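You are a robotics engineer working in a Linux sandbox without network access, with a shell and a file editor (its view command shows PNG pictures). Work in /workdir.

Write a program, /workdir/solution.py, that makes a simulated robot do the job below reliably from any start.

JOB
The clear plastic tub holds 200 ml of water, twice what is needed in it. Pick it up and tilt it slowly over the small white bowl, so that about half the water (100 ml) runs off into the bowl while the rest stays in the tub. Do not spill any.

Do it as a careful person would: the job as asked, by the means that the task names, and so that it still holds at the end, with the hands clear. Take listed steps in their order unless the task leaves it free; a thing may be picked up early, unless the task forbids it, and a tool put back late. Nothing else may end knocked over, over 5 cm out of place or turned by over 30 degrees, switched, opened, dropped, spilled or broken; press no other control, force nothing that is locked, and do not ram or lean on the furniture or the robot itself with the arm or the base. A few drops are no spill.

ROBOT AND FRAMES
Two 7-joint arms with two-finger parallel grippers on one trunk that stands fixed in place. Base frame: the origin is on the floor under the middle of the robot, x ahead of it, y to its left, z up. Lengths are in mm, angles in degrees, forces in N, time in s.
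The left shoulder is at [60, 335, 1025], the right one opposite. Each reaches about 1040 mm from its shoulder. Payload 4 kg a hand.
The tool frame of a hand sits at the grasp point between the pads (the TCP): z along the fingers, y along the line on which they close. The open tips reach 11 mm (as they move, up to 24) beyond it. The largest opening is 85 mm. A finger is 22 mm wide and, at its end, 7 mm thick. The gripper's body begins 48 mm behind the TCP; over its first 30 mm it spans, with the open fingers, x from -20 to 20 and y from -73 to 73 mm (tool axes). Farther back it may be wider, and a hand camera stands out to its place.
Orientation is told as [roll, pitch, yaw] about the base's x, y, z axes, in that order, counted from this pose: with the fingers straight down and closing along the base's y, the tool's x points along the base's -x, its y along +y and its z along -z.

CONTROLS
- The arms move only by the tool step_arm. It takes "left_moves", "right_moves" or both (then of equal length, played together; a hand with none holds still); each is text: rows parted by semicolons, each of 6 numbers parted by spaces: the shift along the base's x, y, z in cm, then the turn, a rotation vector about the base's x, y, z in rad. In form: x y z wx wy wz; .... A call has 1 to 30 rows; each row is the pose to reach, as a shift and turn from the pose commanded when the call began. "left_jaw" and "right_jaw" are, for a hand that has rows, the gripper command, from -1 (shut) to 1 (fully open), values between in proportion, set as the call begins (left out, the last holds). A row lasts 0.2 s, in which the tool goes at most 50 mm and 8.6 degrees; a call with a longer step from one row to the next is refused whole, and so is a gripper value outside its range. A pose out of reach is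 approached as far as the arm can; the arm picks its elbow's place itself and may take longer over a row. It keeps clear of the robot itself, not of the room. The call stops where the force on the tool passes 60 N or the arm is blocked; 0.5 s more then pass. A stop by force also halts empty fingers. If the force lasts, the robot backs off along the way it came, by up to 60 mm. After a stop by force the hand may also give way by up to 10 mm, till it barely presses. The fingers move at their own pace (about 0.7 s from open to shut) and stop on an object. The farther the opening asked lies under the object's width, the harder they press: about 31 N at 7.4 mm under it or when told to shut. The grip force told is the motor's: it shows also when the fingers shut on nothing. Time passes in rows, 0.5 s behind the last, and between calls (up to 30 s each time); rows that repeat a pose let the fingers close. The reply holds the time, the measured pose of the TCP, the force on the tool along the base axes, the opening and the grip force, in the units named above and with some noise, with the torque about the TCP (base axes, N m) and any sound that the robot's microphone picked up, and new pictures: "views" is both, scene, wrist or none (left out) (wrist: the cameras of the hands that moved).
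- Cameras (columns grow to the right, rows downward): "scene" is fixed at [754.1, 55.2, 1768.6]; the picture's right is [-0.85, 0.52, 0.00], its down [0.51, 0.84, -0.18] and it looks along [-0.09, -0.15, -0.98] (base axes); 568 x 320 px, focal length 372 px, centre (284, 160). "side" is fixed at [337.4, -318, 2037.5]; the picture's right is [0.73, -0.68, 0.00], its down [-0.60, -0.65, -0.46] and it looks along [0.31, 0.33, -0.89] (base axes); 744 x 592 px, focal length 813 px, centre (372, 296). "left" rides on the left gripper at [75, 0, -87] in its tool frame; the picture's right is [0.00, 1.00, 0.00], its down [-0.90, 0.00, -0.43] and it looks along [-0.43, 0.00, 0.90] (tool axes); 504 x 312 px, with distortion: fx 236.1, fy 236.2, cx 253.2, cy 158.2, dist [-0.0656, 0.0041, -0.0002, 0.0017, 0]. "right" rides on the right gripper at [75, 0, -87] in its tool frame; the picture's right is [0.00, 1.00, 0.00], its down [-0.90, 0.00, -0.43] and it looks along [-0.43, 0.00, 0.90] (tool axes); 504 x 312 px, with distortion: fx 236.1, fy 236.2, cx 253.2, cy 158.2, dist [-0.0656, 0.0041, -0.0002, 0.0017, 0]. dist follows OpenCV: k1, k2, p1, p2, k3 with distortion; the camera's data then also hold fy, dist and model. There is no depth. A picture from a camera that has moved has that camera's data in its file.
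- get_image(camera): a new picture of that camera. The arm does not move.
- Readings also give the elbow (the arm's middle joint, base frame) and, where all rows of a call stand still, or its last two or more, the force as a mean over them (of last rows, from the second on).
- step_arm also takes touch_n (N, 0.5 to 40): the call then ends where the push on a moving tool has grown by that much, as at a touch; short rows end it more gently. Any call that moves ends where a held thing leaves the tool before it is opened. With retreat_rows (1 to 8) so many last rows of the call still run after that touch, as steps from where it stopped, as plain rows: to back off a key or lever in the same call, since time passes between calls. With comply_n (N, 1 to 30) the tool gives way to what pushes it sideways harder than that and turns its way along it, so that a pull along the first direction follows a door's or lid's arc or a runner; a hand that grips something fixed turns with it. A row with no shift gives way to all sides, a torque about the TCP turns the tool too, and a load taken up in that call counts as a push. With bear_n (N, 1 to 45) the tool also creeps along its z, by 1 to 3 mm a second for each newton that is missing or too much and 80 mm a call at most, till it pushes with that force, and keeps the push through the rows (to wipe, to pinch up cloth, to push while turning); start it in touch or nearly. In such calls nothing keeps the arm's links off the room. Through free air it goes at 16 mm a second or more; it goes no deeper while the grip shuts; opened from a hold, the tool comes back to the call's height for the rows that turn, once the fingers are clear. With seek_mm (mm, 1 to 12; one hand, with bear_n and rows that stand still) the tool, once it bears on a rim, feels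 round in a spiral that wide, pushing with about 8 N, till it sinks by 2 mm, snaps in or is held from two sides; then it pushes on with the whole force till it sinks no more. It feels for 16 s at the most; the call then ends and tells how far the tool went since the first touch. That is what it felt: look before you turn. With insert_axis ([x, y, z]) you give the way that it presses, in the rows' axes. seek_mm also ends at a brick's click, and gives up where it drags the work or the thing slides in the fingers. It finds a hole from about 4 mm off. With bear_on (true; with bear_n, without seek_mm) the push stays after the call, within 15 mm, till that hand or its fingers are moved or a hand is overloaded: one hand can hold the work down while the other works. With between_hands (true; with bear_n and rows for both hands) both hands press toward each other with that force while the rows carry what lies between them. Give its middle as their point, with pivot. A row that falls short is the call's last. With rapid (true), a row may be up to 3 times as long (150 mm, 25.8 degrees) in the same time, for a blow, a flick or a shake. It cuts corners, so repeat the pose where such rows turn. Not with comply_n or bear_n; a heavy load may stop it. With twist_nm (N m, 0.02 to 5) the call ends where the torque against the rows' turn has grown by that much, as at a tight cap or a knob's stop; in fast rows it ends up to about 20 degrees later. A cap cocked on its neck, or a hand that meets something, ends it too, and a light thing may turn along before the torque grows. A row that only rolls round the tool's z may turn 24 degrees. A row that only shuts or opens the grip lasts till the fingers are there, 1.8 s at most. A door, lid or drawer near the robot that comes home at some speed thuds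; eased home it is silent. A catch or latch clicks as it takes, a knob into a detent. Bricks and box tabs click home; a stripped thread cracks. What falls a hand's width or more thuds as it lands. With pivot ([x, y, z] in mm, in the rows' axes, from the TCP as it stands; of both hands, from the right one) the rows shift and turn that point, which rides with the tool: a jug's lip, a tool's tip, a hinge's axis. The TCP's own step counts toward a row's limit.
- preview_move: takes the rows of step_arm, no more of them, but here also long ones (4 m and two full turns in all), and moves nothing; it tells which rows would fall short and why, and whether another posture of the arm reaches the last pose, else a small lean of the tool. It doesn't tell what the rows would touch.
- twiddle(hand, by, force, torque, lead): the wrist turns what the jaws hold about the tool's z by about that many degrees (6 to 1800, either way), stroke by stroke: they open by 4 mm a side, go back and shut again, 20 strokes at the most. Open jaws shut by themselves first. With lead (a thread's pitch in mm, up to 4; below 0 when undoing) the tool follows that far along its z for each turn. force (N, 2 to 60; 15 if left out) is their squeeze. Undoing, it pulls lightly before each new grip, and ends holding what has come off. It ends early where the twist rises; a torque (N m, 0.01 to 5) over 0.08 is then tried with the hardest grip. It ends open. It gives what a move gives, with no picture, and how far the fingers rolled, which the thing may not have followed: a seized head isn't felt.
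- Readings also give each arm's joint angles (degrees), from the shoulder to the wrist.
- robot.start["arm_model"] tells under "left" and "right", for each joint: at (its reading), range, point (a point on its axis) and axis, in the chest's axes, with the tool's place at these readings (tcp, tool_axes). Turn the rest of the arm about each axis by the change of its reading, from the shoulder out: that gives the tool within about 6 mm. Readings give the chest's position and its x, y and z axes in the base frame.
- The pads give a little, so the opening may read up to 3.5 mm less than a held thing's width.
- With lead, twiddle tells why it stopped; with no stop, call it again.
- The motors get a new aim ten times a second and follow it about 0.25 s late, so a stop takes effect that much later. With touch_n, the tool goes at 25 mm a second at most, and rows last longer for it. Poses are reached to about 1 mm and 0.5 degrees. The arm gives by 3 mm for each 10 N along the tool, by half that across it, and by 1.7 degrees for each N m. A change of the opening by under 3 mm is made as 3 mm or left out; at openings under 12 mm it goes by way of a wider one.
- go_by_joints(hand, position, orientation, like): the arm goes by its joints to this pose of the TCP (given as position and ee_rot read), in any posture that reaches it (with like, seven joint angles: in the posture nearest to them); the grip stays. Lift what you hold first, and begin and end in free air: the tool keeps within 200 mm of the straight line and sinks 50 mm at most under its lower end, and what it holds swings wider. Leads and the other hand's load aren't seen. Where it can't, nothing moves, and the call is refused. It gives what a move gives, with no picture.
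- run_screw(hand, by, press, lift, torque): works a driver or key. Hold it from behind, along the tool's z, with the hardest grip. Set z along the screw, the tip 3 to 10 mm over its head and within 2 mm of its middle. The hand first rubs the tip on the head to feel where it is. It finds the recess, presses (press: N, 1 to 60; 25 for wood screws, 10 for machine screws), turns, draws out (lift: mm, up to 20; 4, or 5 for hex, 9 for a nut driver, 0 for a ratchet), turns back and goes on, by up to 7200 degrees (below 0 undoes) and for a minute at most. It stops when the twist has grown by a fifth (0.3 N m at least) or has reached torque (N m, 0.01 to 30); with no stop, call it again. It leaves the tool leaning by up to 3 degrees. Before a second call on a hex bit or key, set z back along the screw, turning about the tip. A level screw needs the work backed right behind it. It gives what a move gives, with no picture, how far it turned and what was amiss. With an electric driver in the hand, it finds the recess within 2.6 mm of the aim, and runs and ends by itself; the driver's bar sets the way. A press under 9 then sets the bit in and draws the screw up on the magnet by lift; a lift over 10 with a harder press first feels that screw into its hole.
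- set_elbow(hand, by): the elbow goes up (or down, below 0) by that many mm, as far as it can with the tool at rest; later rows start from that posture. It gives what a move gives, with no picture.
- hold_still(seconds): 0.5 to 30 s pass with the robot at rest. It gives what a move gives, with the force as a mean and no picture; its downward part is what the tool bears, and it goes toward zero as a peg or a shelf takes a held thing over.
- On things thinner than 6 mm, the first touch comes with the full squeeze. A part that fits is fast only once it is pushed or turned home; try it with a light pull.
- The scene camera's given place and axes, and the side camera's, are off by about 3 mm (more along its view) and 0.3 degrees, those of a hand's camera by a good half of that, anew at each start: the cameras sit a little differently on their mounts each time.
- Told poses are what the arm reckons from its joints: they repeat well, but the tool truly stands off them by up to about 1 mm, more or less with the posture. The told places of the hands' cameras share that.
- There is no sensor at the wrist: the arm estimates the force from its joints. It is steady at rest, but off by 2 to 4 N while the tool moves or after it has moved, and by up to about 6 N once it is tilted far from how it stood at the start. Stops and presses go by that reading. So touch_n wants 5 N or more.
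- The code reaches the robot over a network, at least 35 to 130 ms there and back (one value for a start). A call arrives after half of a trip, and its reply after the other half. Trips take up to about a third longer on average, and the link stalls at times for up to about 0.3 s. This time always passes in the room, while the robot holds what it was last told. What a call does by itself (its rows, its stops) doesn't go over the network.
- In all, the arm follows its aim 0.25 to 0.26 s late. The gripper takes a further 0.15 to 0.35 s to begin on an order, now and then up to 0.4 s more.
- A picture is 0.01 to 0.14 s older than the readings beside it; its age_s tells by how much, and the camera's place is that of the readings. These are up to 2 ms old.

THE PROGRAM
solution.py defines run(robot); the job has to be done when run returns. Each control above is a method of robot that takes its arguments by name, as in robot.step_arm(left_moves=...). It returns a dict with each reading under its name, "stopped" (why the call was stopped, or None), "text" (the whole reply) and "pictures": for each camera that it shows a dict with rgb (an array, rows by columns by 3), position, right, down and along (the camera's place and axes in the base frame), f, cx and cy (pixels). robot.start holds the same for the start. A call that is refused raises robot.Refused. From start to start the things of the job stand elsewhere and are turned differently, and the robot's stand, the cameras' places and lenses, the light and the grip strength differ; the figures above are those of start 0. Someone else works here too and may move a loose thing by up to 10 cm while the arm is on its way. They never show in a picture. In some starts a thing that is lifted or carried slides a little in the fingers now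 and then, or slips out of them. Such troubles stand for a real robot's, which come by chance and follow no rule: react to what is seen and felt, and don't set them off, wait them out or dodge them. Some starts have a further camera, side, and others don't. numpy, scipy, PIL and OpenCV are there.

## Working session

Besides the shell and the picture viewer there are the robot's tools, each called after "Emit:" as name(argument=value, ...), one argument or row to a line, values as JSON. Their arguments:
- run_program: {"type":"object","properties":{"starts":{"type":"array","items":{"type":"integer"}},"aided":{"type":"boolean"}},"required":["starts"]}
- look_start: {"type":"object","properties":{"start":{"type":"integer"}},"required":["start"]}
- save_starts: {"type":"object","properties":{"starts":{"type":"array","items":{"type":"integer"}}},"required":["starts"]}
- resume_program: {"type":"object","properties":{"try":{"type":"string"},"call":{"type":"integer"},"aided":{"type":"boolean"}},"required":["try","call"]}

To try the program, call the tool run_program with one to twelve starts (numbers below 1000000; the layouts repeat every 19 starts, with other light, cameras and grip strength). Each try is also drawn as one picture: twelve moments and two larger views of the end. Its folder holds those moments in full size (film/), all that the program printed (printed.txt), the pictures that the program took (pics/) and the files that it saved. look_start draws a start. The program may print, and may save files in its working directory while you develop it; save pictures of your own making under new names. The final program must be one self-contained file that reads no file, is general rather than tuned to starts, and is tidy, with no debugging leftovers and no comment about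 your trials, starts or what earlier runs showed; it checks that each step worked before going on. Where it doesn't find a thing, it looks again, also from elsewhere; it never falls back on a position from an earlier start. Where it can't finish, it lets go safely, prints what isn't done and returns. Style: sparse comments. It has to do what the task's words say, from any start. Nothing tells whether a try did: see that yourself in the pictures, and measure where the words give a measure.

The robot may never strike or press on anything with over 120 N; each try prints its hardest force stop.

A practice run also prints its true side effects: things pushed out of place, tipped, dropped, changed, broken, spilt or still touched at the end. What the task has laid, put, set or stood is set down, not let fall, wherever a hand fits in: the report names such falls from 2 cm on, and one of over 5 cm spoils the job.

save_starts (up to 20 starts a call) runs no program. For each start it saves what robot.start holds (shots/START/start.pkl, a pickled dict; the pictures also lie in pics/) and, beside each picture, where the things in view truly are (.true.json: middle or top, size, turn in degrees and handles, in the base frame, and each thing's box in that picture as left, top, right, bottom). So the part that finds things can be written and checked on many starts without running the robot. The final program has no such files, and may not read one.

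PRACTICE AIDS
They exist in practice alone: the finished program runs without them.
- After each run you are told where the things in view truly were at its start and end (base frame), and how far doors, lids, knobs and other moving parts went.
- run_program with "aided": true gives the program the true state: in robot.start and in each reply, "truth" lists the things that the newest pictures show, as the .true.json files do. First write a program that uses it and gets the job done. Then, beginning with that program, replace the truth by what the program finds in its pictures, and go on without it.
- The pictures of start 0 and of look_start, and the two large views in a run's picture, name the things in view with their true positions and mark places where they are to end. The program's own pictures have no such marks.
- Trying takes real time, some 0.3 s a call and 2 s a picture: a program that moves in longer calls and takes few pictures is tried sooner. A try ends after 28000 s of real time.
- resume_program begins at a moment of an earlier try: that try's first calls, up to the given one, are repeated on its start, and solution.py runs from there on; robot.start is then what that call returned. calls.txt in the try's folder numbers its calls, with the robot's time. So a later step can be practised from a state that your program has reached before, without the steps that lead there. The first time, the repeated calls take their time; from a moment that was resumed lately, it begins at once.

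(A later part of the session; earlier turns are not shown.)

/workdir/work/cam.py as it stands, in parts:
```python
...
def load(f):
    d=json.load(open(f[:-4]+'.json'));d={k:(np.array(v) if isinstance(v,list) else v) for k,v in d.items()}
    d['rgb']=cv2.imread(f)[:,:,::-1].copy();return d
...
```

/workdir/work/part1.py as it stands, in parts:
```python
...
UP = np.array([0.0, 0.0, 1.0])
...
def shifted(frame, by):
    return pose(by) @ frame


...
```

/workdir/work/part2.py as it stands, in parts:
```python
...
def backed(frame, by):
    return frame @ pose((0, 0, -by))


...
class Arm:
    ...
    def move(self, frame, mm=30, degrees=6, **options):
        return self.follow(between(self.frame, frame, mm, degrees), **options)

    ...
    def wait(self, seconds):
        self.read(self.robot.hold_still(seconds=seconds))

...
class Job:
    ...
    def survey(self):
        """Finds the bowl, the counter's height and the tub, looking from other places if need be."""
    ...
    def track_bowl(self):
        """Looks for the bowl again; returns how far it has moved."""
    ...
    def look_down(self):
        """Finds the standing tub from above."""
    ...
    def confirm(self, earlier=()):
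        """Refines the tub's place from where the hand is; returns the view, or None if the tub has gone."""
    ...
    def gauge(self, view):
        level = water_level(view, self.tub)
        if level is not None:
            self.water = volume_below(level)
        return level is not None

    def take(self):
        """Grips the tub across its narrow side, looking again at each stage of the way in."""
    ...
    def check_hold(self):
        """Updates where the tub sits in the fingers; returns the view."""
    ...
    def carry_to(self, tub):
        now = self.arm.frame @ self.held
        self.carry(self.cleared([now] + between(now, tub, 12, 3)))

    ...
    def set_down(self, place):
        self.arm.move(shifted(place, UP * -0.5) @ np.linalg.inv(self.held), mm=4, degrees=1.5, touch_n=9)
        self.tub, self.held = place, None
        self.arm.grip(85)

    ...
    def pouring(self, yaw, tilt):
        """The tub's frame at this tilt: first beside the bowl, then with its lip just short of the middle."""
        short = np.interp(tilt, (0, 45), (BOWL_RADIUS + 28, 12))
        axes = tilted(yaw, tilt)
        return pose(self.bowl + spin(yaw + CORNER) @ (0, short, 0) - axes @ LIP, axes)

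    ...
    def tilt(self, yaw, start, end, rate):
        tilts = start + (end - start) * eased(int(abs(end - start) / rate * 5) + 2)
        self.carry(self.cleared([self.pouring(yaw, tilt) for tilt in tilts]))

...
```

```bash
cd /workdir && cat runs/007_start1/printed.txt | cut -c1-190; ls runs/007_start1/pics | wc -l
```

```text
  0.0 search_bowl: [885.4 -37.7 846.9] 0.61
 13.2 search_bowl: [889.6 -36.6 838.9] 0.55
 13.2 search_tub: [880.3  89.8 864.9] y-6.7 t0.0 0.54 TRUE [879.0, 89.0, 867.0] y173.0 t0
 19.5 search_tub: [879.9  89.3 864.9] y-6.7 t0.0 0.57 TRUE [879.0, 89.0, 867.0] y173.0 t0
 23.3 confirm: [879.1  89.2 867.2] y-7.4 t0.0 sc0.40 TRUE [879.0, 89.0, 867.0] y173.0 t0
 25.9 confirm: [876.6  89.5 868.3] y-8.3 t0.0 sc0.31 TRUE [879.0, 89.0, 867.0] y173.0 t0
 25.9 water_level: 52.0 204
 29.4 confirm: [877.8  89.2 867.4] y-6.8 t0.0 sc0.41 TRUE [879.0, 89.0, 867.0] y173.0 t0
 32.1 grip: (0, 58.0)
 33.9 check_hold: [878.1  89.2 885.6] y-6.9 t0.7 sc0.39 inhand [-11.3   0.1  70.6] [ 1.4 -0.2 -0.1] kept572 TRUE [879.0, 89.0, 886.0] y173.0 t1
 33.9 search_bowl: [890.1 -38.3 838.9] 0.62
 33.9 pouring_yaw: -25
 38.3 check_hold: [861.9  95.8 885.4] y-25.0 t0.5 sc0.41 inhand [-11.   -0.1  70.7] [ 1.4 -0.3 -0. ] kept572 TRUE [863.0, 95.0, 885.0] y155.0 t0
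 38.3 search_bowl: [890.1 -38.4 838.9] 0.62
 45.3 check_hold: [865.7  51.4 886. ] y-14.5 t56.5 sc0.40 inhand [-11.4  -0.1  72.3] [ 0.6  2.2 -0.8] kept309 TRUE [867.0, 50.0, 885.0] y165.0 t56
 45.3 search_bowl: [890.2 -38.3 838.9] 0.61
 52.8 check_hold: [866.7  50.3 887.1] y-11.2 t64.9 sc0.41 inhand [-12.3  -0.3  72.5] [ 0.7  5.1 -0.6] kept214 TRUE [867.0, 50.0, 886.0] y169.0 t65
 52.8 search_bowl: [890.  -38.7 838.9] 0.60
 59.0 check_hold: [865.5  49.1 889.1] y-5.5 t71.6 sc0.41 inhand [-12.2  -0.1  72.9] [ 0.4  5.1 -0.6] kept123 TRUE [866.0, 48.0, 888.0] y174.0 t71
 59.0 search_bowl: [890.  -38.7 838.9] 0.58
 65.4 check_hold: [865.3  48.1 889. ] y-4.2 t73.2 sc0.39 inhand [-12.    0.   72.6] [ 0.   5.1 -0.7] kept104 TRUE [866.0, 47.0, 888.0] y176.0 t73
 73.7 check_hold: [863.1  95.8 888.9] y-24.4 t3.8 sc0.43 inhand [-13.6   0.   70.7] [ 0.5  8.8 -0.3] kept567 TRUE [864.0, 95.0, 889.0] y155.0 t4
 73.7 search_bowl: [890.1 -38.4 838.9] 0.61
 77.0 check_hold: [878.   88.9 885.9] y-8.8 t0.3 sc0.41 inhand [-13.8  -0.2  70.3] [ 0.1  8.9 -0. ] kept572 TRUE [879.0, 88.0, 886.0] y171.0 t0
 82.0 grip: (85, 85.2)
 86.2 confirm: [878.   89.1 868. ] y-8.5 t0.0 sc0.40 TRUE [879.0, 88.0, 867.0] y172.0 t0
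 86.2 water_level: 30.5 115
 90.6 search_tub: [880.4  88.9 864.9] y-7.8 t0.0 0.56 TRUE [879.0, 88.0, 867.0] y172.0 t0
 94.2 confirm: [879.6  89.4 866.5] y-8.2 t0.0 sc0.39 TRUE [879.0, 88.0, 867.0] y172.0 t0
 96.8 confirm: [877.5  88.9 868.1] y-9.0 t0.0 sc0.30 TRUE [879.0, 88.0, 867.0] y172.0 t0
 96.8 water_level: 30.5 115
100.1 confirm: [878.1  88.8 867.4] y-8.7 t0.0 sc0.40 TRUE [879.0, 88.0, 867.0] y172.0 t0
102.9 grip: (0, 58.0)
104.7 check_hold: [877.9  89.3 885.6] y-8.8 t0.0 sc0.38 inhand [-11.    0.   70.7] [ 0.3  0.4 -0.1] kept572 TRUE [879.0, 89.0, 885.0] y172.0 t0
104.7 search_bowl: [890.1 -38.5 838.9] 0.61
104.7 pouring_yaw: -25
108.8 check_hold: [861.7  95.2 884.9] y-24.5 t0.3 sc0.40 inhand [-10.7   0.2  70.5] [ 0.9  0.3 -0.3] kept572 TRUE [863.0, 94.0, 885.0] y155.0 t0
108.8 search_bowl: [890.  -38.3 838.9] 0.61
116.1 check_hold: [865.8  50.7 886.9] y-8.6 t65.5 sc0.35 inhand [-10.9  -0.6  70.8] [0.6 0.3 0.2] kept202 TRUE [867.0, 50.0, 886.0] y171.0 t65
116.1 search_bowl: [890.1 -38.5 838.9] 0.60
118.6 check_hold: [866.2  50.8 887.3] y-7.9 t66.5 sc0.36 inhand [-11.   -0.7  70.5] [1.1 0.4 0.2] kept192 TRUE [867.0, 50.0, 886.0] y172.0 t66
118.6 search_bowl: [890.  -38.5 838.9] 0.60
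123.9 check_hold: [865.1  48.1 889.1] y-4.8 t72.2 sc0.36 inhand [-10.6  -0.6  70.9] [1.5 0.2 0.1] kept117 TRUE [866.0, 47.0, 887.0] y175.0 t72
123.9 search_bowl: [889.9 -38.7 838.9] 0.58
130.2 check_hold: [865.7  48.8 888.8] y-4.5 t73.0 sc0.36 inhand [-10.6  -0.6  70.7] [1.1 0.3 0.1] kept106 TRUE [867.0, 48.0, 887.0] y175.0 t73
138.4 check_hold: [861.1  94.8 885.9] y-25.2 t0.7 sc0.40 inhand [-11.    0.5  70.4] [ 0.9  0.4 -0.4] kept572 TRUE [862.0, 94.0, 886.0] y155.0 t1
138.4 search_bowl: [890.  -38.3 838.9] 0.61
141.7 check_hold: [877.8  88.1 885.3] y-9.8 t0.3 sc0.38 inhand [-10.7   0.2  70.2] [ 0.1  0.4 -0.1] kept572 TRUE [879.0, 88.0, 885.0] y171.0 t0
146.5 grip: (85, 85.2)
150.5 confirm: [878.2  89.6 868.3] y-9.0 t0.0 sc0.30 TRUE [880.0, 89.0, 867.0] y171.0 t0
150.5 water_level: 31.0 117
155.2 search_tub: [881.4  89.7 864.9] y-8.1 t0.0 0.53 TRUE [880.0, 89.0, 867.0] y171.0 t0
158.7 confirm: [880.3  89.3 866.8] y-8.4 t0.0 sc0.41 TRUE [880.0, 89.0, 867.0] y171.0 t0
161.2 confirm: [877.9  89.7 868.2] y-9.9 t0.0 sc0.30 TRUE [880.0, 89.0, 867.0] y171.0 t0
161.2 water_level: 31.0 117
164.8 confirm: [879.   89.6 867.7] y-9.0 t0.0 sc0.41 TRUE [880.0, 89.0, 867.0] y171.0 t0
167.6 grip: (0, 58.0)
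169.3 check_hold: [879.3  89.8 885.4] y-9.4 t0.2 sc0.38 inhand [-11.    0.1  70.9] [ 0.6 -0.1  0. ] kept572 TRUE [881.0, 89.0, 885.0] y171.0 t0
169.3 search_bowl: [890.1 -38.4 838.9] 0.61
169.3 pouring_yaw: -25
173.5 check_hold: [861.6  95.  885.9] y-24.2 t0.3 sc0.41 inhand [-11.3   0.2  70.7] [ 1.2 -0.1 -0.1] kept572 TRUE [863.0, 94.0, 886.0] y156.0 t0
173.5 search_bowl: [890.1 -38.3 838.9] 0.61
180.8 check_hold: [866.   51.1 887.5] y-8.2 t65.2 sc0.35 inhand [-11.4  -0.3  71.1] [ 2.  -0.1 -0.1] kept208 TRUE [867.0, 50.0, 886.0] y171.0 t65
180.8 search_bowl: [890.  -38.3 838.9] 0.60
183.5 check_hold: [865.1  50.6 886.3] y-8.3 t66.3 sc0.38 inhand [-11.4  -0.7  71.3] [ 2.1 -0.  -0.1] kept192 TRUE [866.0, 49.0, 885.0] y171.0 t66
183.5 search_bowl: [889.9 -38.5 838.9] 0.60
188.9 check_hold: [866.   48.6 889.4] y-5.1 t72.2 sc0.35 inhand [-11.6  -0.4  71.6] [ 1.8 -0.1  0.1] kept116 TRUE [867.0, 48.0, 888.0] y175.0 t72
188.9 search_bowl: [889.9 -38.7 838.9] 0.59
195.2 check_hold: [865.1  48.5 888.7] y-4.9 t73.0 sc0.35 inhand [-11.6  -0.4  71.3] [1.4 0.  0.2] kept106 TRUE [866.0, 47.0, 887.0] y175.0 t72
203.4 check_hold: [861.6  95.7 886.8] y-25.3 t0.3 sc0.41 inhand [-11.3  -0.1  70.9] [ 1.1 -0.1 -0.1] kept572 TRUE [863.0, 94.0, 887.0] y155.0 t1
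203.4 search_bowl: [890.  -38.5 838.9] 0.61
206.7 check_hold: [878.5  89.5 885.6] y-10.3 t0.4 sc0.38 inhand [-11.4   0.2  71.1] [ 0.7  0.1 -0.2] kept572 TRUE [880.0, 89.0, 885.0] y170.0 t0
211.3 grip: (85, 85.2)
215.5 confirm: [878.8  89.4 868.1] y-10.2 t0.0 sc0.31 TRUE [881.0, 89.0, 867.0] y170.0 t0
215.5 water_level: 30.5 115
220.0 search_tub: [881.8  89.5 864.9] y-9.4 t0.0 0.53 TRUE [881.0, 89.0, 867.0] y170.0 t0
223.5 confirm: [880.7  89.3 867.3] y-10.0 t0.0 sc0.38 TRUE [881.0, 89.0, 867.0] y170.0 t0
226.2 confirm: [878.4  89.2 868.1] y-9.9 t0.0 sc0.32 TRUE [881.0, 89.0, 867.0] y170.0 t0
226.2 water_level: 30.75 116
229.7 confirm: [879.1  89.4 867.6] y-10.2 t0.0 sc0.41 TRUE [881.0, 89.0, 867.0] y170.0 t0
232.5 grip: (0, 57.6)
234.5 check_hold: [879.1  88.5 885.4] y-10.3 t0.4 sc0.39 inhand [-11.2   0.1  70.7] [-0.2 -0.1 -0.3] kept572 TRUE [880.0, 88.0, 885.0] y170.0 t0
234.5 search_bowl: [890.  -38.3 838.9] 0.61
234.5 pouring_yaw: -25
238.6 check_hold: [861.7  96.  885.7] y-24.4 t0.5 sc0.43 inhand [-11.2   0.1  70.6] [ 0.2 -0.2 -0. ] kept572 TRUE [863.0, 95.0, 886.0] y156.0 t0
238.6 search_bowl: [890.  -38.3 838.9] 0.61
246.0 check_hold: [866.1  51.  887.7] y-8.3 t65.9 sc0.35 inhand [-11.1  -1.   71.1] [ 0.9 -0.3  0.4] kept199 TRUE [867.0, 50.0, 886.0] y171.0 t65
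246.0 search_bowl: [890.  -38.5 838.9] 0.60
248.5 check_hold: [864.9  50.  886.7] y-8.6 t65.8 sc0.37 inhand [-10.8  -0.2  70.5] [ 0.1 -0.2  0.1] kept198 TRUE [866.0, 49.0, 885.0] y171.0 t65
248.5 search_bowl: [889.9 -38.5 838.9] 0.60
253.8 check_hold: [865.8  49.4 889.3] y-5.0 t72.1 sc0.36 inhand [-10.7  -0.6  70.5] [ 0.6 -0.3  0.1] kept118 TRUE [867.0, 49.0, 888.0] y175.0 t72
253.8 search_bowl: [890.1 -38.6 838.9] 0.59
260.1 check_hold: [865.7  47.9 887.9] y-4.8 t72.7 sc0.33 inhand [-10.9  -0.2  70.7] [-0.1 -0.2 -0.3] kept109 TRUE [867.0, 47.0, 887.0] y175.0 t73
268.5 check_hold: [862.7  94.3 888.3] y-24.8 t3.8 sc0.40 inhand [-11.7   0.3  69.2] [ 0.1  3.8 -0.6] kept568 TRUE [864.0, 93.0, 888.0] y155.0 t4
268.5 search_bowl: [890.  -38.5 838.9] 0.61
271.9 check_hold: [878.9  89.5 886. ] y-10.5 t0.6 sc0.39 inhand [-12.1  -0.3  69.7] [-0.1  3.9 -0.1] kept572 TRUE [880.0, 89.0, 886.0] y170.0 t0
276.8 grip: (85, 84.8)
280.8 confirm: [879.6  88.9 868.3] y-10.7 t0.0 sc0.36 TRUE [881.0, 88.0, 867.0] y170.0 t0
280.8 water_level: 30.5 115
285.2 search_tub: [882.1  88.9 864.9] y-9.8 t0.0 0.53 TRUE [881.0, 88.0, 867.0] y170.0 t0
288.5 confirm: [881.   88.5 867.2] y-10.7 t0.0 sc0.41 TRUE [881.0, 88.0, 867.0] y170.0 t0
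291.0 confirm: [878.9  89.  868.1] y-10.3 t0.0 sc0.29 TRUE [881.0, 88.0, 867.0] y170.0 t0
291.0 water_level: 30.75 116
294.3 confirm: [879.8  88.8 867.5] y-10.0 t0.0 sc0.41 TRUE [881.0, 88.0, 867.0] y170.0 t0
296.9 grip: (0, 57.6)
299.0 check_hold: [880.9  89.4 885.6] y-10.6 t0.3 sc0.41 inhand [-11.3   0.   70.6] [-0.2  0.3  0.4] kept572 TRUE [882.0, 89.0, 885.0] y170.0 t0
299.0 search_bowl: [890.  -38.3 838.9] 0.61
299.0 pouring_yaw: -25
302.9 check_hold: [861.3  95.3 885.2] y-24.2 t0.2 sc0.44 inhand [-11.1  -0.6  70.7] [0.3 0.2 0.4] kept572 TRUE [862.0, 94.0, 885.0] y156.0 t0
302.9 search_bowl: [890.  -38.4 838.9] 0.61
310.3 check_hold: [864.9  52.  886.9] y-8.4 t66.0 sc0.36 inhand [-10.7  -1.2  71. ] [0.3 0.2 0.9] kept196 TRUE [866.0, 51.0, 885.0] y172.0 t65
310.3 search_bowl: [890.  -38.5 838.9] 0.60
312.7 check_hold: [865.6  50.1 887.5] y-8.4 t66.0 sc0.35 inhand [-10.8  -1.1  71.2] [0.6 0.1 1. ] kept196 TRUE [866.0, 49.0, 886.0] y172.0 t65
312.7 search_bowl: [890.1 -38.4 838.9] 0.60
317.8 check_hold: [866.8  49.  888.2] y-4.9 t72.0 sc0.36 inhand [-11.4  -0.8  71.5] [0.7 0.2 0.7] kept119 TRUE [867.0, 48.0, 887.0] y175.0 t71
317.8 search_bowl: [890.  -38.6 838.9] 0.59
324.0 check_hold: [864.6  48.1 889.1] y-4.8 t73.1 sc0.35 inhand [-10.8  -0.9  71.3] [0.6 0.1 0.8] kept105 TRUE [866.0, 47.0, 887.0] y175.0 t72
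332.1 check_hold: [861.8  95.4 886.2] y-25.2 t0.2 sc0.43 inhand [-11.3  -0.5  71. ] [0.4 0.2 0.6] kept572 TRUE [863.0, 94.0, 886.0] y155.0 t1
332.1 search_bowl: [890.  -38.3 838.9] 0.61
335.0 check_hold: [880.1  88.4 886.2] y-10.4 t0.2 sc0.40 inhand [-11.1  -0.3  71.2] [0.2 0.3 0.4] kept572 TRUE [881.0, 88.0, 886.0] y170.0 t0
339.4 grip: (85, 85.2)
343.5 confirm: [878.   87.9 868.4] y-11.1 t0.0 sc0.31 TRUE [881.0, 88.0, 867.0] y170.0 t0
343.5 water_level: 31.0 117
347.9 search_tub: [881.8  88.1 864.9] y-9.9 t0.0 0.52 TRUE [881.0, 88.0, 867.0] y170.0 t0
351.2 confirm: [880.4  87.9 867.3] y-10.3 t0.0 sc0.40 TRUE [881.0, 88.0, 867.0] y170.0 t0
353.8 confirm: [878.4  87.9 868.3] y-10.9 t0.0 sc0.31 TRUE [881.0, 88.0, 867.0] y170.0 t0
353.8 water_level: 30.75 116
357.1 confirm: [879.2  88.2 867.8] y-10.7 t0.0 sc0.39 TRUE [881.0, 88.0, 867.0] y170.0 t0
359.7 grip: (0, 57.6)
361.5 check_hold: [879.6  87.2 885.2] y-11.3 t0.2 sc0.37 inhand [-11.8  -0.1  70.8] [-0.4 -0.2  0.3] kept572 TRUE [881.0, 87.0, 885.0] y169.0 t0
361.5 search_bowl: [890.  -38.5 838.9] 0.61
361.5 pouring_yaw: -25
365.6 check_hold: [861.7  96.1 886.4] y-24.5 t0.4 sc0.40 inhand [-11.7  -0.3  70.9] [ 0.3 -0.3  0.3] kept572 TRUE [863.0, 95.0, 887.0] y156.0 t0
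365.6 search_bowl: [890.  -38.5 838.9] 0.61
372.8 check_hold: [867.7  46.6 887.1] y-13.3 t62.6 sc0.40 inhand [-13.4  -0.6  67.7] [0.3 4.4 0.1] kept244 TRUE [869.0, 46.0, 886.0] y167.0 t62
372.8 search_bowl: [890.1 -38.6 838.9] 0.60
376.4 check_hold: [865.3  50.3 887.3] y-8.2 t66.4 sc0.37 inhand [-13.8  -0.5  68.2] [0.2 4.4 0.3] kept192 TRUE [866.0, 49.0, 886.0] y172.0 t66
376.4 search_bowl: [889.9 -38.5 838.9] 0.60
381.6 check_hold: [865.4  48.7 888. ] y-4.9 t72.0 sc0.37 inhand [-13.7  -0.6  68.3] [0.2 4.4 0. ] kept119 TRUE [866.0, 48.0, 887.0] y175.0 t72
381.6 search_bowl: [890.1 -38.7 838.9] 0.59
387.8 check_hold: [866.6  48.2 889.9] y-4.3 t73.4 sc0.35 inhand [-13.9  -1.   68.1] [0.7 4.4 0.3] kept102 TRUE [867.0, 48.0, 888.0] y176.0 t73
396.2 check_hold: [860.2  94.1 886.9] y-24.8 t0.6 sc0.44 inhand [-13.2   0.3  67.8] [ 0.4  4.2 -0.4] kept572 TRUE [862.0, 93.0, 887.0] y155.0 t0
396.2 search_bowl: [890.  -38.4 838.9] 0.61
399.4 check_hold: [879.1  88.3 885.4] y-11.9 t0.3 sc0.38 inhand [-13.6   0.4  67.4] [-0.3  4.5 -0.2] kept572 TRUE [881.0, 88.0, 885.0] y168.0 t0
404.0 grip: (85, 84.8)
408.0 confirm: [879.1  88.3 868. ] y-11.7 t0.0 sc0.34 TRUE [881.0, 88.0, 867.0] y169.0 t0
408.0 water_level: 30.0 113
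412.4 search_tub: [881.6  88.4 864.9] y-10.1 t0.0 0.53 TRUE [881.0, 88.0, 867.0] y169.0 t0
415.7 confirm: [880.6  88.  866.3] y-11.1 t0.0 sc0.40 TRUE [881.0, 88.0, 867.0] y169.0 t0
418.2 confirm: GONE TRUE [881.0, 88.0, 867.0] y169.0 t0
425.3 search_tub: [881.6  88.6 864.9] y-10.5 t0.0 0.54 TRUE [881.0, 88.0, 867.0] y169.0 t0
428.7 confirm: [880.6  88.5 867.2] y-10.6 t0.0 sc0.40 TRUE [881.0, 88.0, 867.0] y169.0 t0
431.2 confirm: [878.9  88.6 868. ] y-11.4 t0.0 sc0.31 TRUE [881.0, 88.0, 867.0] y169.0 t0
431.2 water_level: 30.25 114
434.5 confirm: [879.5  88.6 867.7] y-10.4 t0.0 sc0.40 TRUE [881.0, 88.0, 867.0] y169.0 t0
437.2 grip: (0, 58.0)
439.1 check_hold: [880.3  89.7 885.3] y-10.5 t0.3 sc0.37 inhand [-11.3  -0.2  70.9] [ 1.  -0.3 -0.1] kept572 TRUE [881.0, 89.0, 886.0] y169.0 t0
439.1 search_bowl: [890.  -38.3 838.9] 0.61
439.1 pouring_yaw: -25
443.1 check_hold: [860.7  95.9 886. ] y-24.6 t0.3 sc0.42 inhand [-10.8  -0.4  70.1] [ 1.4 -0.5 -0.1] kept572 TRUE [862.0, 94.0, 886.0] y155.0 t0
443.1 search_bowl: [889.9 -38.5 838.9] 0.61
450.5 check_hold: [866.8  46.9 887.8] y-15.4 t61.9 sc0.40 inhand [-11.3  -0.7  68. ] [ 1.1  6.4 -0.1] kept254 TRUE [868.0, 46.0, 886.0] y164.0 t61
450.5 search_bowl: [890.  -38.6 838.9] 0.60
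454.0 check_hold: [865.4  49.7 887.5] y-8.3 t66.3 sc0.40 inhand [-11.4  -0.7  67.9] [ 0.5  6.5 -0. ] kept192 TRUE [866.0, 49.0, 886.0] y171.0 t66
454.0 search_bowl: [890.  -38.5 838.9] 0.60
459.2 check_hold: [866.3  49.9 888.5] y-4.9 t72.1 sc0.38 inhand [-11.6  -0.9  67.9] [1.1 6.5 0.1] kept118 TRUE [867.0, 49.0, 887.0] y175.0 t71
459.2 search_bowl: [890.  -38.7 838.9] 0.59
465.5 check_hold: [865.4  47.3 889. ] y-4.9 t72.9 sc0.37 inhand [-11.6  -0.5  67.8] [ 0.3  6.5 -0.1] kept106 TRUE [866.0, 47.0, 888.0] y175.0 t73
473.6 check_hold: [860.6  96.  885.7] y-24.2 t0.2 sc0.43 inhand [-11.3   0.   67.6] [ 0.9  6.2 -0.3] kept572 TRUE [862.0, 95.0, 886.0] y155.0 t0
473.6 search_bowl: [889.9 -38.5 838.9] 0.61
476.5 check_hold: [880.3  88.1 885.8] y-11.6 t0.6 sc0.38 inhand [-11.4  -0.2  67.9] [ 0.5  6.3 -0.3] kept572 TRUE [882.0, 87.0, 886.0] y168.0 t1
481.2 grip: (85, 84.8)
485.3 confirm: [879.9  88.3 868. ] y-12.7 t0.0 sc0.37 TRUE [881.0, 88.0, 867.0] y168.0 t0
485.3 water_level: 29.75 112
489.6 search_tub: [881.9  88.5 864.9] y-11.5 t0.0 0.54 TRUE [881.0, 88.0, 867.0] y168.0 t0
Poured about 92 ml; about 112 ml stay in the tub.
290
```

View /workdir/runs/007_start1/film.png

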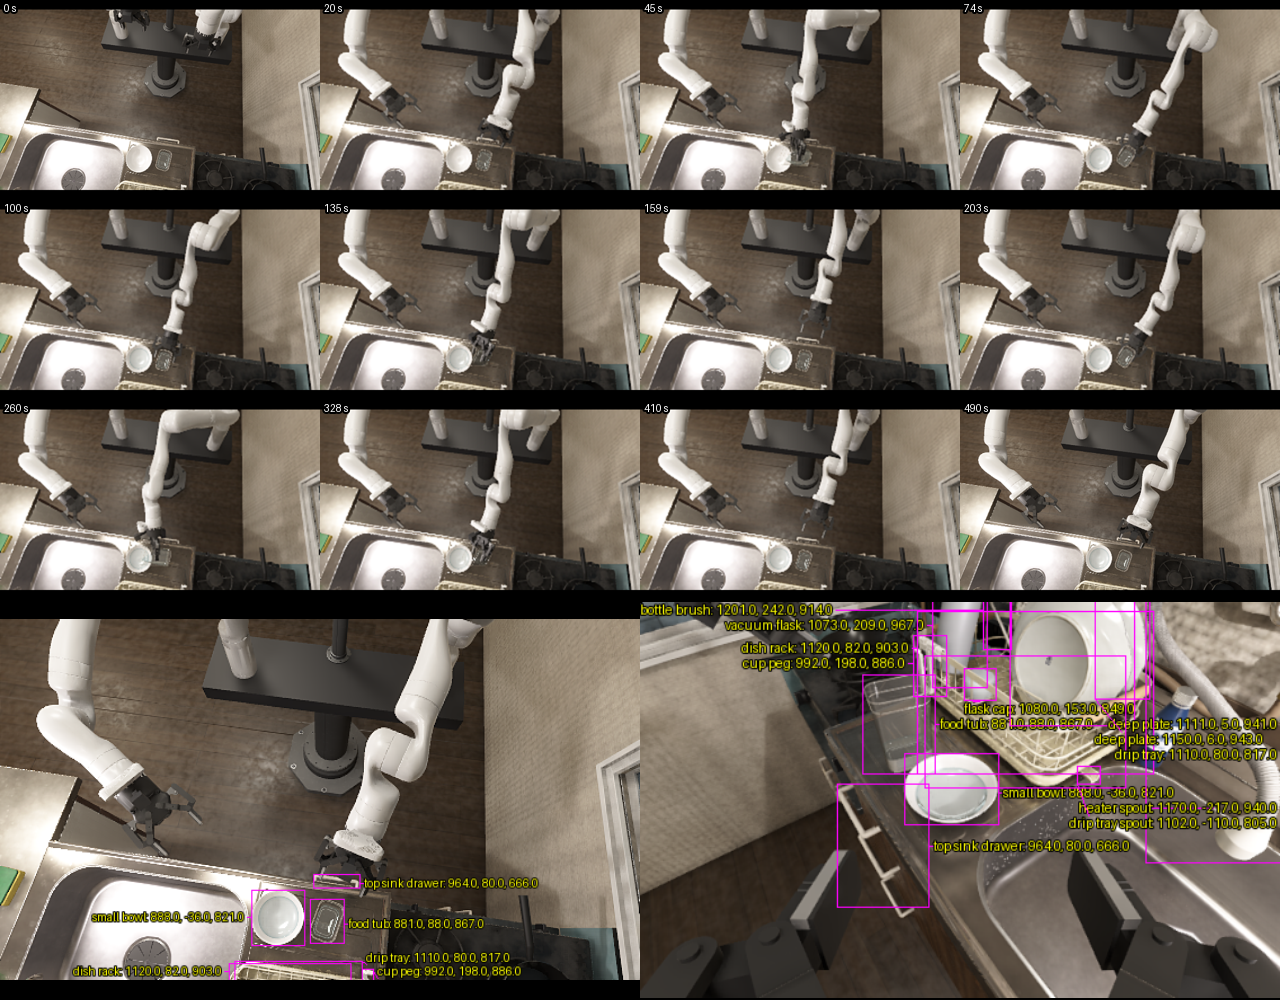

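```bash
cd /workdir
python3 - <<'E'
import json,glob
for s in range(19):
    f=sorted(glob.glob(f'shots/{s}/pics/*scene.true.json'))[0]
    d=json.load(open(f)); d=d if isinstance(d,list) else d.get('things',d)
    o={t['name']:t for t in d}
    t=o.get('food tub'); b=o.get('small bowl')
    print(s,t and (t['centre'],(t['yaw']+100)%180-100), b and b['centre'])
E
```

```text
0 ([861.0, 96.0, 867.0], 59.0) [809.0, -137.0, 821.0]
1 ([879.0, 89.0, 867.0], -7.0) [888.0, -36.0, 821.0]
2 ([810.0, 78.0, 867.0], 49.0) [832.0, -84.0, 821.0]
3 ([782.0, 56.0, 867.0], -100.0) [841.0, -90.0, 821.0]
4 ([888.0, 163.0, 867.0], 0.0) [853.0, 10.0, 821.0]
5 ([846.0, 63.0, 867.0], 20.0) [855.0, -90.0, 821.0]
6 ([872.0, 68.0, 867.0], -97.0) [942.0, -93.0, 821.0]
7 ([847.0, 104.0, 867.0], -31.0) [819.0, -63.0, 821.0]
8 ([908.0, 158.0, 867.0], 38.0) [918.0, -38.0, 821.0]
9 ([920.0, 141.0, 867.0], 72.0) [867.0, -78.0, 821.0]
10 ([841.0, 128.0, 867.0], -84.0) [904.0, -27.0, 821.0]
11 ([912.0, 154.0, 867.0], -8.0) [885.0, -71.0, 821.0]
12 ([814.0, 142.0, 867.0], -70.0) [844.0, -7.0, 821.0]
13 ([849.0, 141.0, 867.0], 76.0) [910.0, -44.0, 821.0]
14 ([833.0, 148.0, 867.0], -88.0) [867.0, -84.0, 821.0]
15 ([867.0, 28.0, 867.0], -45.0) [883.0, -135.0, 821.0]
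16 ([870.0, 193.0, 867.0], -75.0) [901.0, 5.0, 821.0]
17 ([910.0, 124.0, 867.0], 58.0) [884.0, -45.0, 821.0]
18 ([859.0, 208.0, 867.0], -11.0) [842.0, -24.0, 821.0]
```

```bash
cd /workdir && cat > work/calib.py <<'E'

# calibration: pours on the counter, so that the report tells the amount in ml
CARRY_HEIGHT = 55.0
def _fake(self):
    self.bowl = np.r_[self.home[:2, 3] + (0, -15), self.counter + 75]
    return 0
Job.track_bowl = _fake
def _do(self):
    self.survey(); self.look_down()
    assert self.take()
    self.water = self.water or 200
    x, y = self.tub[:2, 3]
    last = 110 if x > 900 else 73.6 if x > 865 else 75.5 if y < 80 else 72
    print('LAST', last)
    self.carry_to(self.home) if self.track_bowl() else self.arm.move(shifted(self.arm.frame, UP * 55), mm=8)
    self.check_hold()
    yaw = -25
    self.carry_to(self.pouring(yaw, 0)); self.check_hold()
    self.tilt(yaw, 0, 58, 12); self.check_hold()
    self.tilt(yaw, 58, 66, 1.6); self.check_hold()
    if last > 100:
        self.tilt(yaw, 66, 85, 3); self.check_hold()
    else:
        self.tilt(yaw, 66, last - 1.5, 1.6); self.check_hold()
    self.tilt(yaw, 85 if last > 100 else last - 1.5, last, 4 if last > 100 else 1.6)
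    self.arm.wait(3); self.check_hold(); self.watcher.view()
    self.tilt(yaw, last, 0, 12); self.check_hold()
    self.arm.move(shifted(self.home, UP * 55) @ np.linalg.inv(self.held), mm=10, degrees=3)
    self.check_hold()
    self.arm.move(shifted(self.home, UP * 12) @ np.linalg.inv(self.held), mm=10, degrees=3)
    self.set_down(self.home)
    self.arm.wait(1)
    for back in (0, 40, 40):
        self.arm.move(backed(self.arm.frame, back), mm=12)
        view = self.confirm()
        view and self.gauge(view)
Job.do = _do
E
cat work/part1.py work/part2.py work/dev.py work/calib.py > solution.py
```

```text
(no output)
```

Emit:
run_program(
  starts=[1,11,5,7],
  aided=true,
)

```text
start 1: the program ran to its end; ended at 91 s after 44 calls; force stops 0; side effects: spilled 82 ml or g; something was spilt; picture: runs/008_start1/film.png
truly, at the start (base frame, mm): food tub middle [879.0, 89.0, 867.0], turned 173.0 degrees; small bowl middle [888.0, -36.0, 821.0], turned 98.0 degrees
truly, at the end (base frame, mm): food tub middle [880.0, 89.0, 867.0], turned 171.0 degrees; small bowl middle [888.0, -36.0, 821.0], turned 98.0 degrees; cup peg middle [992.0, 198.0, 886.0], turned -90.0 degrees; top sink drawer middle [964.0, 80.0, 666.0], slid to 0.0 (shut 0.0, open 340.0); flask cap middle [1080.0, 153.0, 849.0], turned -90.0 degrees; vacuum flask middle [1073.0, 209.0, 967.0], turned 153.0 degrees; dish rack middle [1120.0, 82.0, 903.0], turned -90.0 degrees; drip tray middle [1110.0, 80.0, 817.0], turned -90.0 degrees; deep plate middle [1111.0, 5.0, 941.0], turned -86.0 degrees; deep plate middle [1150.0, 6.0, 943.0], turned -87.0 degrees; right burner knob middle [804.0, 361.0, 625.0], turned to 0.0 degrees (shut 0.0, open 150.0);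 drip tray spout middle [1102.0, -110.0, 805.0], turned to -0.0 degrees (shut -30.0, open 30.0); bottle brush middle [1201.0, 242.0, 914.0], turned -22.0 degrees; heater spout middle [1170.0, -217.0, 940.0], turned to 0.0 degrees (shut 0.0, open 16.0)
truly, parts that move: heater spout turns from 0 (shut) to 16 (open) degrees: 0 at the start, 0 to 0 on the way, 0 at the end; drip tray spout turns from -30 (shut) to 30 (open) degrees: -0 at the start, -0 to -0 on the way, -0 at the end; top sink drawer slides from 0 (shut) to 340 (open) mm: 0 at the start, 0 to 0 on the way, 0 at the end; right burner knob turns from 0 (shut) to 150 (open) degrees: 0 at the start, 0 to 0 on the way, 0 at the end; middle sink drawer slides from 0 (shut) to 340 (open) mm: 0 at the start, 0 to 0 on the way, 0 at the end
  0.0 search_bowl: [885.4 -37.7 846.9] 0.61
 12.8 search_bowl: [889.6 -37.  838.7] 0.55
 12.8 search_tub: [880.5  89.4 864.7] y-6.3 t0.0 0.54 TRUE [879.0, 89.0, 867.0] y173.0 t0
 18.7 search_tub: [880.5  88.8 864.7] y-6.5 t0.0 0.52 TRUE [879.0, 89.0, 867.0] y173.0 t0
 22.4 confirm: [878.6  89.4 867.3] y-6.8 t0.0 sc0.40 TRUE [879.0, 89.0, 867.0] y173.0 t0
 25.0 confirm: [876.7  89.1 868.7] y-8.1 t0.0 sc0.31 TRUE [879.0, 89.0, 867.0] y173.0 t0
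 25.0 water_level: 51.75 202
 28.4 confirm: [877.7  89.3 867.4] y-6.7 t0.0 sc0.41 TRUE [879.0, 89.0, 867.0] y173.0 t0
 31.2 grip: (0, 58.0)
LAST 73.6
 33.6 check_hold: [877.5  88.2 920.9] y-8.0 t1.7 sc0.39 inhand [-11.1  -0.   73.4] [ 0.1  1.9 -0.2] kept572 TRUE [879.0, 88.0, 921.0] y172.0 t2
 40.1 check_hold: [850.3 209.2 922.8] y-24.5 t0.8 sc0.43 inhand [-11.1  -0.7  73.7] [0.5 1.8 0.6] kept572 TRUE [851.0, 208.0, 923.0] y155.0 t0
 46.6 check_hold: [852.6 164.1 923.4] y-12.2 t58.0 sc0.60 inhand [-11.2  -1.   74. ] [0.9 1.8 0.7] kept293 TRUE [853.0, 163.0, 922.0] y167.0 t57
 53.2 check_hold: [853.1 163.1 921.3] y-8.0 t66.1 sc0.60 inhand [-11.1  -1.1  73.9] [0.9 1.8 0.6] kept196 TRUE [854.0, 162.0, 919.0] y172.0 t65
 58.6 check_hold: [853.5 161.4 921.6] y-4.9 t72.2 sc0.61 inhand [-11.   -0.8  74.1] [0.9 1.8 0.6] kept116 TRUE [854.0, 160.0, 920.0] y175.0 t72
 64.6 check_hold: [853.3 161.5 923.4] y-4.2 t73.3 sc0.61 inhand [-10.8  -0.8  74. ] [1.  1.8 0.5] kept103 TRUE [854.0, 160.0, 922.0] y175.0 t73
 72.9 check_hold: [849.5 208.3 923.4] y-25.7 t0.3 sc0.44 inhand [-11.3  -0.3  73.9] [0.4 1.9 0.4] kept572 TRUE [850.0, 207.0, 924.0] y154.0 t1
 77.1 check_hold: [877.2  89.5 921.9] y-7.8 t0.4 sc0.37 inhand [-10.8  -0.3  74.2] [0.9 1.8 0.2] kept572 TRUE [878.0, 88.0, 922.0] y172.0 t1
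 83.7 grip: (85, 85.2)
 86.1 confirm: [878.6  89.2 867.6] y-8.6 t0.0 sc0.42 TRUE [880.0, 89.0, 867.0] y171.0 t0
 86.1 water_level: 9.75 33
 88.3 confirm: [878.1  89.  868. ] y-9.5 t0.0 sc0.41 TRUE [880.0, 89.0, 867.0] y171.0 t0
 88.3 water_level: 32.75 124
 90.5 confirm: [878.2  89.2 867.9] y-9.5 t0.0 sc0.39 TRUE [880.0, 89.0, 867.0] y171.0 t0
 90.5 water_level: 32.25 122

start 11: the program crashed; ended at 38 s after 18 calls; force stops 0; side effects: none; picture: runs/008_start11/film.png
truly, at the start (base frame, mm): food tub middle [912.0, 154.0, 867.0], turned 172.0 degrees; small bowl middle [885.0, -71.0, 821.0], turned -129.0 degrees
truly, at the end (base frame, mm): food tub middle [914.0, 146.0, 867.0], turned 160.0 degrees; small bowl middle [885.0, -71.0, 821.0], turned -129.0 degrees; cup peg middle [992.0, 148.0, 886.0], turned -90.0 degrees; vacuum flask middle [1073.0, 159.0, 967.0], turned 152.0 degrees; flask cap middle [1080.0, 103.0, 849.0], turned -90.0 degrees; dish rack middle [1120.0, 32.0, 903.0], turned -90.0 degrees; deep plate middle [1111.0, -45.0, 941.0], turned -86.0 degrees; drip tray middle [1110.0, 30.0, 817.0], turned -90.0 degrees; bottle brush middle [1201.0, 192.0, 914.0], turned -22.0 degrees; deep plate middle [1150.0, -44.0, 943.0], turned -88.0 degrees; top sink drawer middle [964.0, 30.0, 666.0], slid to 0.0 (shut 0.0, open 340.0); right burner knob middle [804.0, 311.0, 625.0], turned to 0.0 degrees (shut 0.0, open 150.0); spray bottle middle [1300.0, 206.0, 988.0], turned -90.0 degrees; drip tray spout middle [1102.0, -160.0, 805.0], turned to -0.0 degrees (shut -30.0, open 30.0); spray trigger middle [1300.0, 250.0, 1056.0], turned to -0.0 degrees (shut 0.0, open 24.0); heater spout middle [1170.0, -267.0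, 940.0], turned to 0.0 degrees (shut 0.0, open 16.0)
truly, parts that move: heater spout turns from 0 (shut) to 16 (open) degrees: 0 at the start, 0 to 0 on the way, 0 at the end; drip tray spout turns from -30 (shut) to 30 (open) degrees: -0 at the start, -0 to -0 on the way, -0 at the end; top sink drawer slides from 0 (shut) to 340 (open) mm: 0 at the start, 0 to 0 on the way, 0 at the end; right burner knob turns from 0 (shut) to 150 (open) degrees: 0 at the start, 0 to 0 on the way, 0 at the end; spray trigger turns from 0 (shut) to 24 (open) degrees: -0 at the start, -0 to -0 on the way, -0 at the end
  0.0 search_bowl: [879.4 -69.  841.6] 0.42
 13.0 search_bowl: [884.9 -72.9 839. ] 0.61
 13.0 search_tub: [915.3 153.2 865. ] y-7.9 t0.0 0.50 TRUE [912.0, 154.0, 867.0] y172.0 t0
 19.3 search_tub: [914.5 152.9 865. ] y-8.5 t0.0 0.53 TRUE [912.0, 154.0, 867.0] y172.0 t0
 23.0 confirm: [914.2 152.9 867.8] y-8.9 t0.0 sc0.43 TRUE [912.0, 154.0, 867.0] y172.0 t0
 25.6 confirm: [915.  152.3 867.8] y-8.4 t0.0 sc0.33 TRUE [912.0, 154.0, 867.0] y172.0 t0
 25.6 water_level: 50.5 197
 29.2 confirm: [913.7 152.8 868.3] y-8.6 t0.0 sc0.46 TRUE [912.0, 154.0, 867.0] y172.0 t0
 32.0 grip: (0, 57.6)
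LAST 110
 34.9 check_hold: [929.4 154.3 891.2] y-8.5 t13.9 sc0.23 inhand [-14.6  -2.1 105.6] [ 0.9 13.4  3. ] kept528 TRUE [916.0, 152.0, 878.0] y172.0 t3
   !! 37.6 step_arm stopped in row 9 (left hand): the held thing left the tool; the commanded pose is now the measured one ['stopped in row 9 (left hand): the held thing left the tool; the commanded pose is now the measured one']
Traceback (most recent call last):
  File "solution.py", line 766, in run
    _run(_Spy(robot))
    ~~~~^^^^^^^^^^^^^
  File "solution.py", line 708, in run
    job.do()
    ~~~~~~^^
  File "solution.py", line 786, in _do
    self.carry_to(self.pouring(yaw, 0)); self.check_hold()
    ~~~~~~~~~~~~~^^^^^^^^^^^^^^^^^^^^^^
  File "solution.py", line 599, in carry_to
    self.carry(self.cleared([now] + between(now, tub, 12, 3)))
    ~~~~~~~~~~^^^^^^^^^^^^^^^^^^^^^^^^^^^^^^^^^^^^^^^^^^^^^^^^
  File "solution.py", line 593, in carry
    raise Slipped
<run_path>.Slipped

start 5: the program ran to its end; ended at 96 s after 45 calls; force stops 0; side effects: spilled 109 ml or g; something was spilt; picture: runs/008_start5/film.png
truly, at the start (base frame, mm): food tub middle [846.0, 63.0, 867.0], turned 20.0 degrees; small bowl middle [855.0, -90.0, 821.0], turned -108.0 degrees
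truly, at the end (base frame, mm): food tub middle [846.0, 63.0, 867.0], turned 20.0 degrees; small bowl middle [855.0, -90.0, 821.0], turned -108.0 degrees; cup peg middle [992.0, 148.0, 886.0], turned -90.0 degrees; top sink drawer middle [964.0, 30.0, 666.0], slid to 0.0 (shut 0.0, open 340.0); flask cap middle [1080.0, 103.0, 849.0], turned -90.0 degrees; vacuum flask middle [1073.0, 160.0, 967.0], turned 153.0 degrees; deep plate middle [1111.0, -45.0, 941.0], turned -86.0 degrees; dish rack middle [1120.0, 32.0, 903.0], turned -90.0 degrees; drip tray middle [1110.0, 31.0, 817.0], turned -90.0 degrees; deep plate middle [1150.0, -44.0, 943.0], turned -87.0 degrees; drip tray spout middle [1102.0, -159.0, 805.0], turned to -0.0 degrees (shut -30.0, open 30.0); right burner knob middle [804.0, 312.0, 625.0], turned to 0.0 degrees (shut 0.0, open 150.0)
truly, parts that move: top sink drawer slides from 0 (shut) to 340 (open) mm: 0 at the start, 0 to 0 on the way, 0 at the end; right burner knob turns from 0 (shut) to 150 (open) degrees: 0 at the start, 0 to 0 on the way, 0 at the end; drip tray spout turns from -30 (shut) to 30 (open) degrees: -0 at the start, -0 to -0 on the way, -0 at the end; middle sink drawer slides from 0 (shut) to 340 (open) mm: 0 at the start, 0 to 0 on the way, 0 at the end
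  0.0 search_bowl: [852.1 -87.8 851.1] 0.49
 13.6 search_bowl: [856.4 -88.5 842. ] 0.58
 13.6 search_tub: [848.3  65.8 868. ] y20.4 t0.0 0.47 TRUE [846.0, 63.0, 867.0] y20.0 t0
 19.5 search_tub: [847.7  65.  868. ] y20.1 t0.0 0.59 TRUE [846.0, 63.0, 867.0] y20.0 t0
 23.6 confirm: [844.1  65.  869.5] y19.8 t0.0 sc0.46 TRUE [846.0, 63.0, 867.0] y20.0 t0
 26.1 confirm: [843.7  64.6 870.1] y20.1 t0.0 sc0.38 TRUE [846.0, 63.0, 867.0] y20.0 t0
 26.1 water_level: 51.5 201
 29.5 confirm: [843.7  64.5 869.9] y20.4 t0.0 sc0.52 TRUE [846.0, 63.0, 867.0] y20.0 t0
 32.3 grip: (0, 58.1)
LAST 75.5
 34.7 check_hold: [843.   65.8 924.5] y21.0 t0.1 sc0.48 inhand [-10.2  -1.7  70.8] [ 0.8  0.  -0.7] kept572 TRUE [846.0, 64.0, 922.0] y21.0 t0
 41.0 check_hold: [815.2 183.5 925.2] y-25.2 t0.3 sc0.48 inhand [-10.4  -2.   70.3] [ 0.6  0.  -0.7] kept572 TRUE [816.0, 181.0, 923.0] y-25.0 t0
 47.4 check_hold: [819.6 140.6 924.1] y-15.7 t56.1 sc0.62 inhand [-10.7  -2.3  73.3] [ 0.4  3.7 -0.8] kept315 TRUE [820.0, 141.0, 920.0] y-16.0 t56
 55.4 check_hold: [819.2 137.5 924. ] y-8.1 t65.9 sc0.60 inhand [-10.8  -1.9  73. ] [ 0.5  3.8 -1.1] kept198 TRUE [820.0, 138.0, 920.0] y-8.0 t66
 62.0 check_hold: [822.9 134.8 925.8] y-12.7 t70.7 sc0.60 inhand [-13.6  -2.5  73.8] [ 0.1 11.7 -0.3] kept137 TRUE [823.0, 136.0, 922.0] y-13.0 t71
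 69.4 check_hold: [818.8 135.5 926.7] y-3.3 t75.4 sc0.67 inhand [-13.   -2.4  73.5] [ 0.2 11.6 -0.3] kept80 TRUE [819.0, 137.0, 923.0] y-3.0 t75
 77.9 check_hold: [816.6 182.5 920.9] y-24.6 t1.0 sc0.56 inhand [-14.4  -2.2  78.1] [ 0.4 11.9  0.3] kept572 TRUE [817.0, 180.0, 918.0] y-25.0 t1
 82.6 check_hold: [843.1  64.1 925. ] y20.0 t0.3 sc0.55 inhand [-13.6  -1.8  78.2] [ 0.3 11.8  0.1] kept572 TRUE [845.0, 63.0, 922.0] y20.0 t1
 89.1 grip: (85, 85.1)
 91.6 confirm: [844.3  64.3 870.3] y20.2 t0.0 sc0.60 TRUE [846.0, 63.0, 867.0] y20.0 t0
 91.6 water_level: None None
 93.8 confirm: [844.   64.6 870.1] y20.2 t0.0 sc0.57 TRUE [846.0, 63.0, 867.0] y20.0 t0
 93.8 water_level: None None
 95.9 confirm: [844.5  64.5 870.3] y19.7 t0.0 sc0.54 TRUE [846.0, 63.0, 867.0] y20.0 t0
 95.9 water_level: 25.5 94

start 7: the program ran to its end; ended at 90 s after 44 calls; force stops 0; side effects: spilled 66 ml or g; something was spilt; picture: runs/008_start7/film.png
truly, at the start (base frame, mm): food tub middle [847.0, 104.0, 867.0], turned -31.0 degrees; small bowl middle [819.0, -63.0, 821.0], turned 53.0 degrees
truly, at the end (base frame, mm): food tub middle [847.0, 103.0, 867.0], turned -31.0 degrees; small bowl middle [819.0, -63.0, 821.0], turned 53.0 degrees; cup peg middle [942.0, 148.0, 886.0], turned -90.0 degrees; flask cap middle [1030.0, 103.0, 849.0], turned -90.0 degrees; vacuum flask middle [1023.0, 159.0, 967.0], turned 153.0 degrees; top sink drawer middle [914.0, 30.0, 666.0], slid to 0.0 (shut 0.0, open 340.0); right burner knob middle [754.0, 311.0, 625.0], turned to 0.0 degrees (shut 0.0, open 150.0); dish rack middle [1070.0, 32.0, 903.0], turned -90.0 degrees; drip tray middle [1060.0, 30.0, 817.0], turned -90.0 degrees; deep plate middle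 [1061.0, -45.0, 941.0], turned -86.0 degrees; bottle brush middle [1151.0, 192.0, 914.0], turned -22.0 degrees; deep plate middle [1100.0, -44.0, 943.0], turned -87.0 degrees; drip tray spout middle [1052.0, -160.0, 805.0], turned to -0.0 degrees (shut -30.0, open 30.0); heater spout middle [1120.0, -267.0, 940.0], turned to 0.0 degrees (shut 0.0, open 16.0)
truly, parts that move: heater spout turns from 0 (shut) to 16 (open) degrees: 0 at the start, 0 to 0 on the way, 0 at the end; drip tray spout turns from -30 (shut) to 30 (open) degrees: -0 at the start, -0 to -0 on the way, -0 at the end; top sink drawer slides from 0 (shut) to 340 (open) mm: 0 at the start, 0 to 0 on the way, 0 at the end; right burner knob turns from 0 (shut) to 150 (open) degrees: 0 at the start, 0 to 0 on the way, 0 at the end; water temperature dial turns from -55 (shut) to 55 (open) degrees: -15 at the start, -15 to -15 on the way, -15 at the end; middle sink drawer slides from 0 (shut) to 340 (open) mm: 0 at the start, 0 to 0 on the way, 0 at the end
  0.0 search_bowl: [818.6 -61.9 846.5] 0.63
 12.2 search_bowl: [816.6 -65.3 844.7] 0.65
 12.2 search_tub: [846.1 100.9 870.7] y-30.5 t0.0 0.37 TRUE [847.0, 104.0, 867.0] y-31.0 t0
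 18.0 search_tub: [845.9 101.2 870.7] y-31.3 t0.0 0.53 TRUE [847.0, 104.0, 867.0] y-31.0 t0
 23.6 confirm: [845.3 102.  868.6] y-31.4 t0.0 sc0.34 TRUE [847.0, 104.0, 867.0] y-31.0 t0
 26.8 confirm: [845.3 101.9 869.3] y-31.8 t0.0 sc0.30 TRUE [847.0, 104.0, 867.0] y-31.0 t0
 26.8 water_level: 51.0 199
 30.3 confirm: [845.5 102.3 869.6] y-31.4 t0.0 sc0.40 TRUE [847.0, 104.0, 867.0] y-31.0 t0
 33.0 grip: (0, 58.0)
LAST 72
 35.4 check_hold: [844.5  99.4 924.1] y-32.6 t0.2 sc0.38 inhand [-10.3   2.1  69.6] [-0.9 -0.1  0.1] kept572 TRUE [846.0, 101.0, 922.0] y-32.0 t0
 41.5 check_hold: [816.9 222.3 926. ] y-24.6 t0.7 sc0.40 inhand [-10.    1.5  70.3] [-0.1 -0.3  0.7] kept572 TRUE [818.0, 223.0, 924.0] y-25.0 t0
 47.8 check_hold: [821.3 176.6 927.8] y-12.6 t57.9 sc0.58 inhand [-10.4   1.7  69.9] [-0.8 -0.1  0.7] kept293 TRUE [823.0, 179.0, 927.0] y-12.0 t58
 54.4 check_hold: [820.8 175.9 926.4] y-8.2 t65.8 sc0.56 inhand [-10.4   1.8  70.2] [-0.7  0.   0.6] kept200 TRUE [822.0, 178.0, 926.0] y-8.0 t66
 58.7 check_hold: [821.6 175.2 927.6] y-5.8 t70.6 sc0.55 inhand [-10.4   2.1  70.5] [-0.8 -0.   0.6] kept135 TRUE [823.0, 177.0, 928.0] y-6.0 t70
 64.6 check_hold: [821.1 174.2 929. ] y-5.2 t71.8 sc0.56 inhand [-10.2   1.9  69.7] [-1.  -0.   0.7] kept120 TRUE [822.0, 176.0, 929.0] y-5.0 t72
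 72.8 check_hold: [817.5 222.1 924.9] y-24.1 t0.4 sc0.42 inhand [-10.2   1.9  70.1] [-0.2 -0.2  0.4] kept572 TRUE [819.0, 224.0, 923.0] y-24.0 t1
 76.9 check_hold: [845.5 101.  925. ] y-32.1 t0.1 sc0.38 inhand [-10.4   2.3  70.1] [-0.7 -0.1  0.4] kept572 TRUE [847.0, 103.0, 923.0] y-32.0 t0
 83.1 grip: (85, 85.3)
 85.5 confirm: [845.7 101.7 869.6] y-31.6 t0.0 sc0.40 TRUE [847.0, 103.0, 867.0] y-31.0 t0
 85.5 water_level: 34.25 130
 87.6 confirm: [845.6 101.7 869.5] y-32.2 t0.0 sc0.36 TRUE [847.0, 103.0, 867.0] y-31.0 t0
 87.6 water_level: 34.75 132
 89.7 confirm: [846.  101.8 869.2] y-31.9 t0.0 sc0.30 TRUE [847.0, 103.0, 867.0] y-31.0 t0
 89.7 water_level: 34.75 132
```

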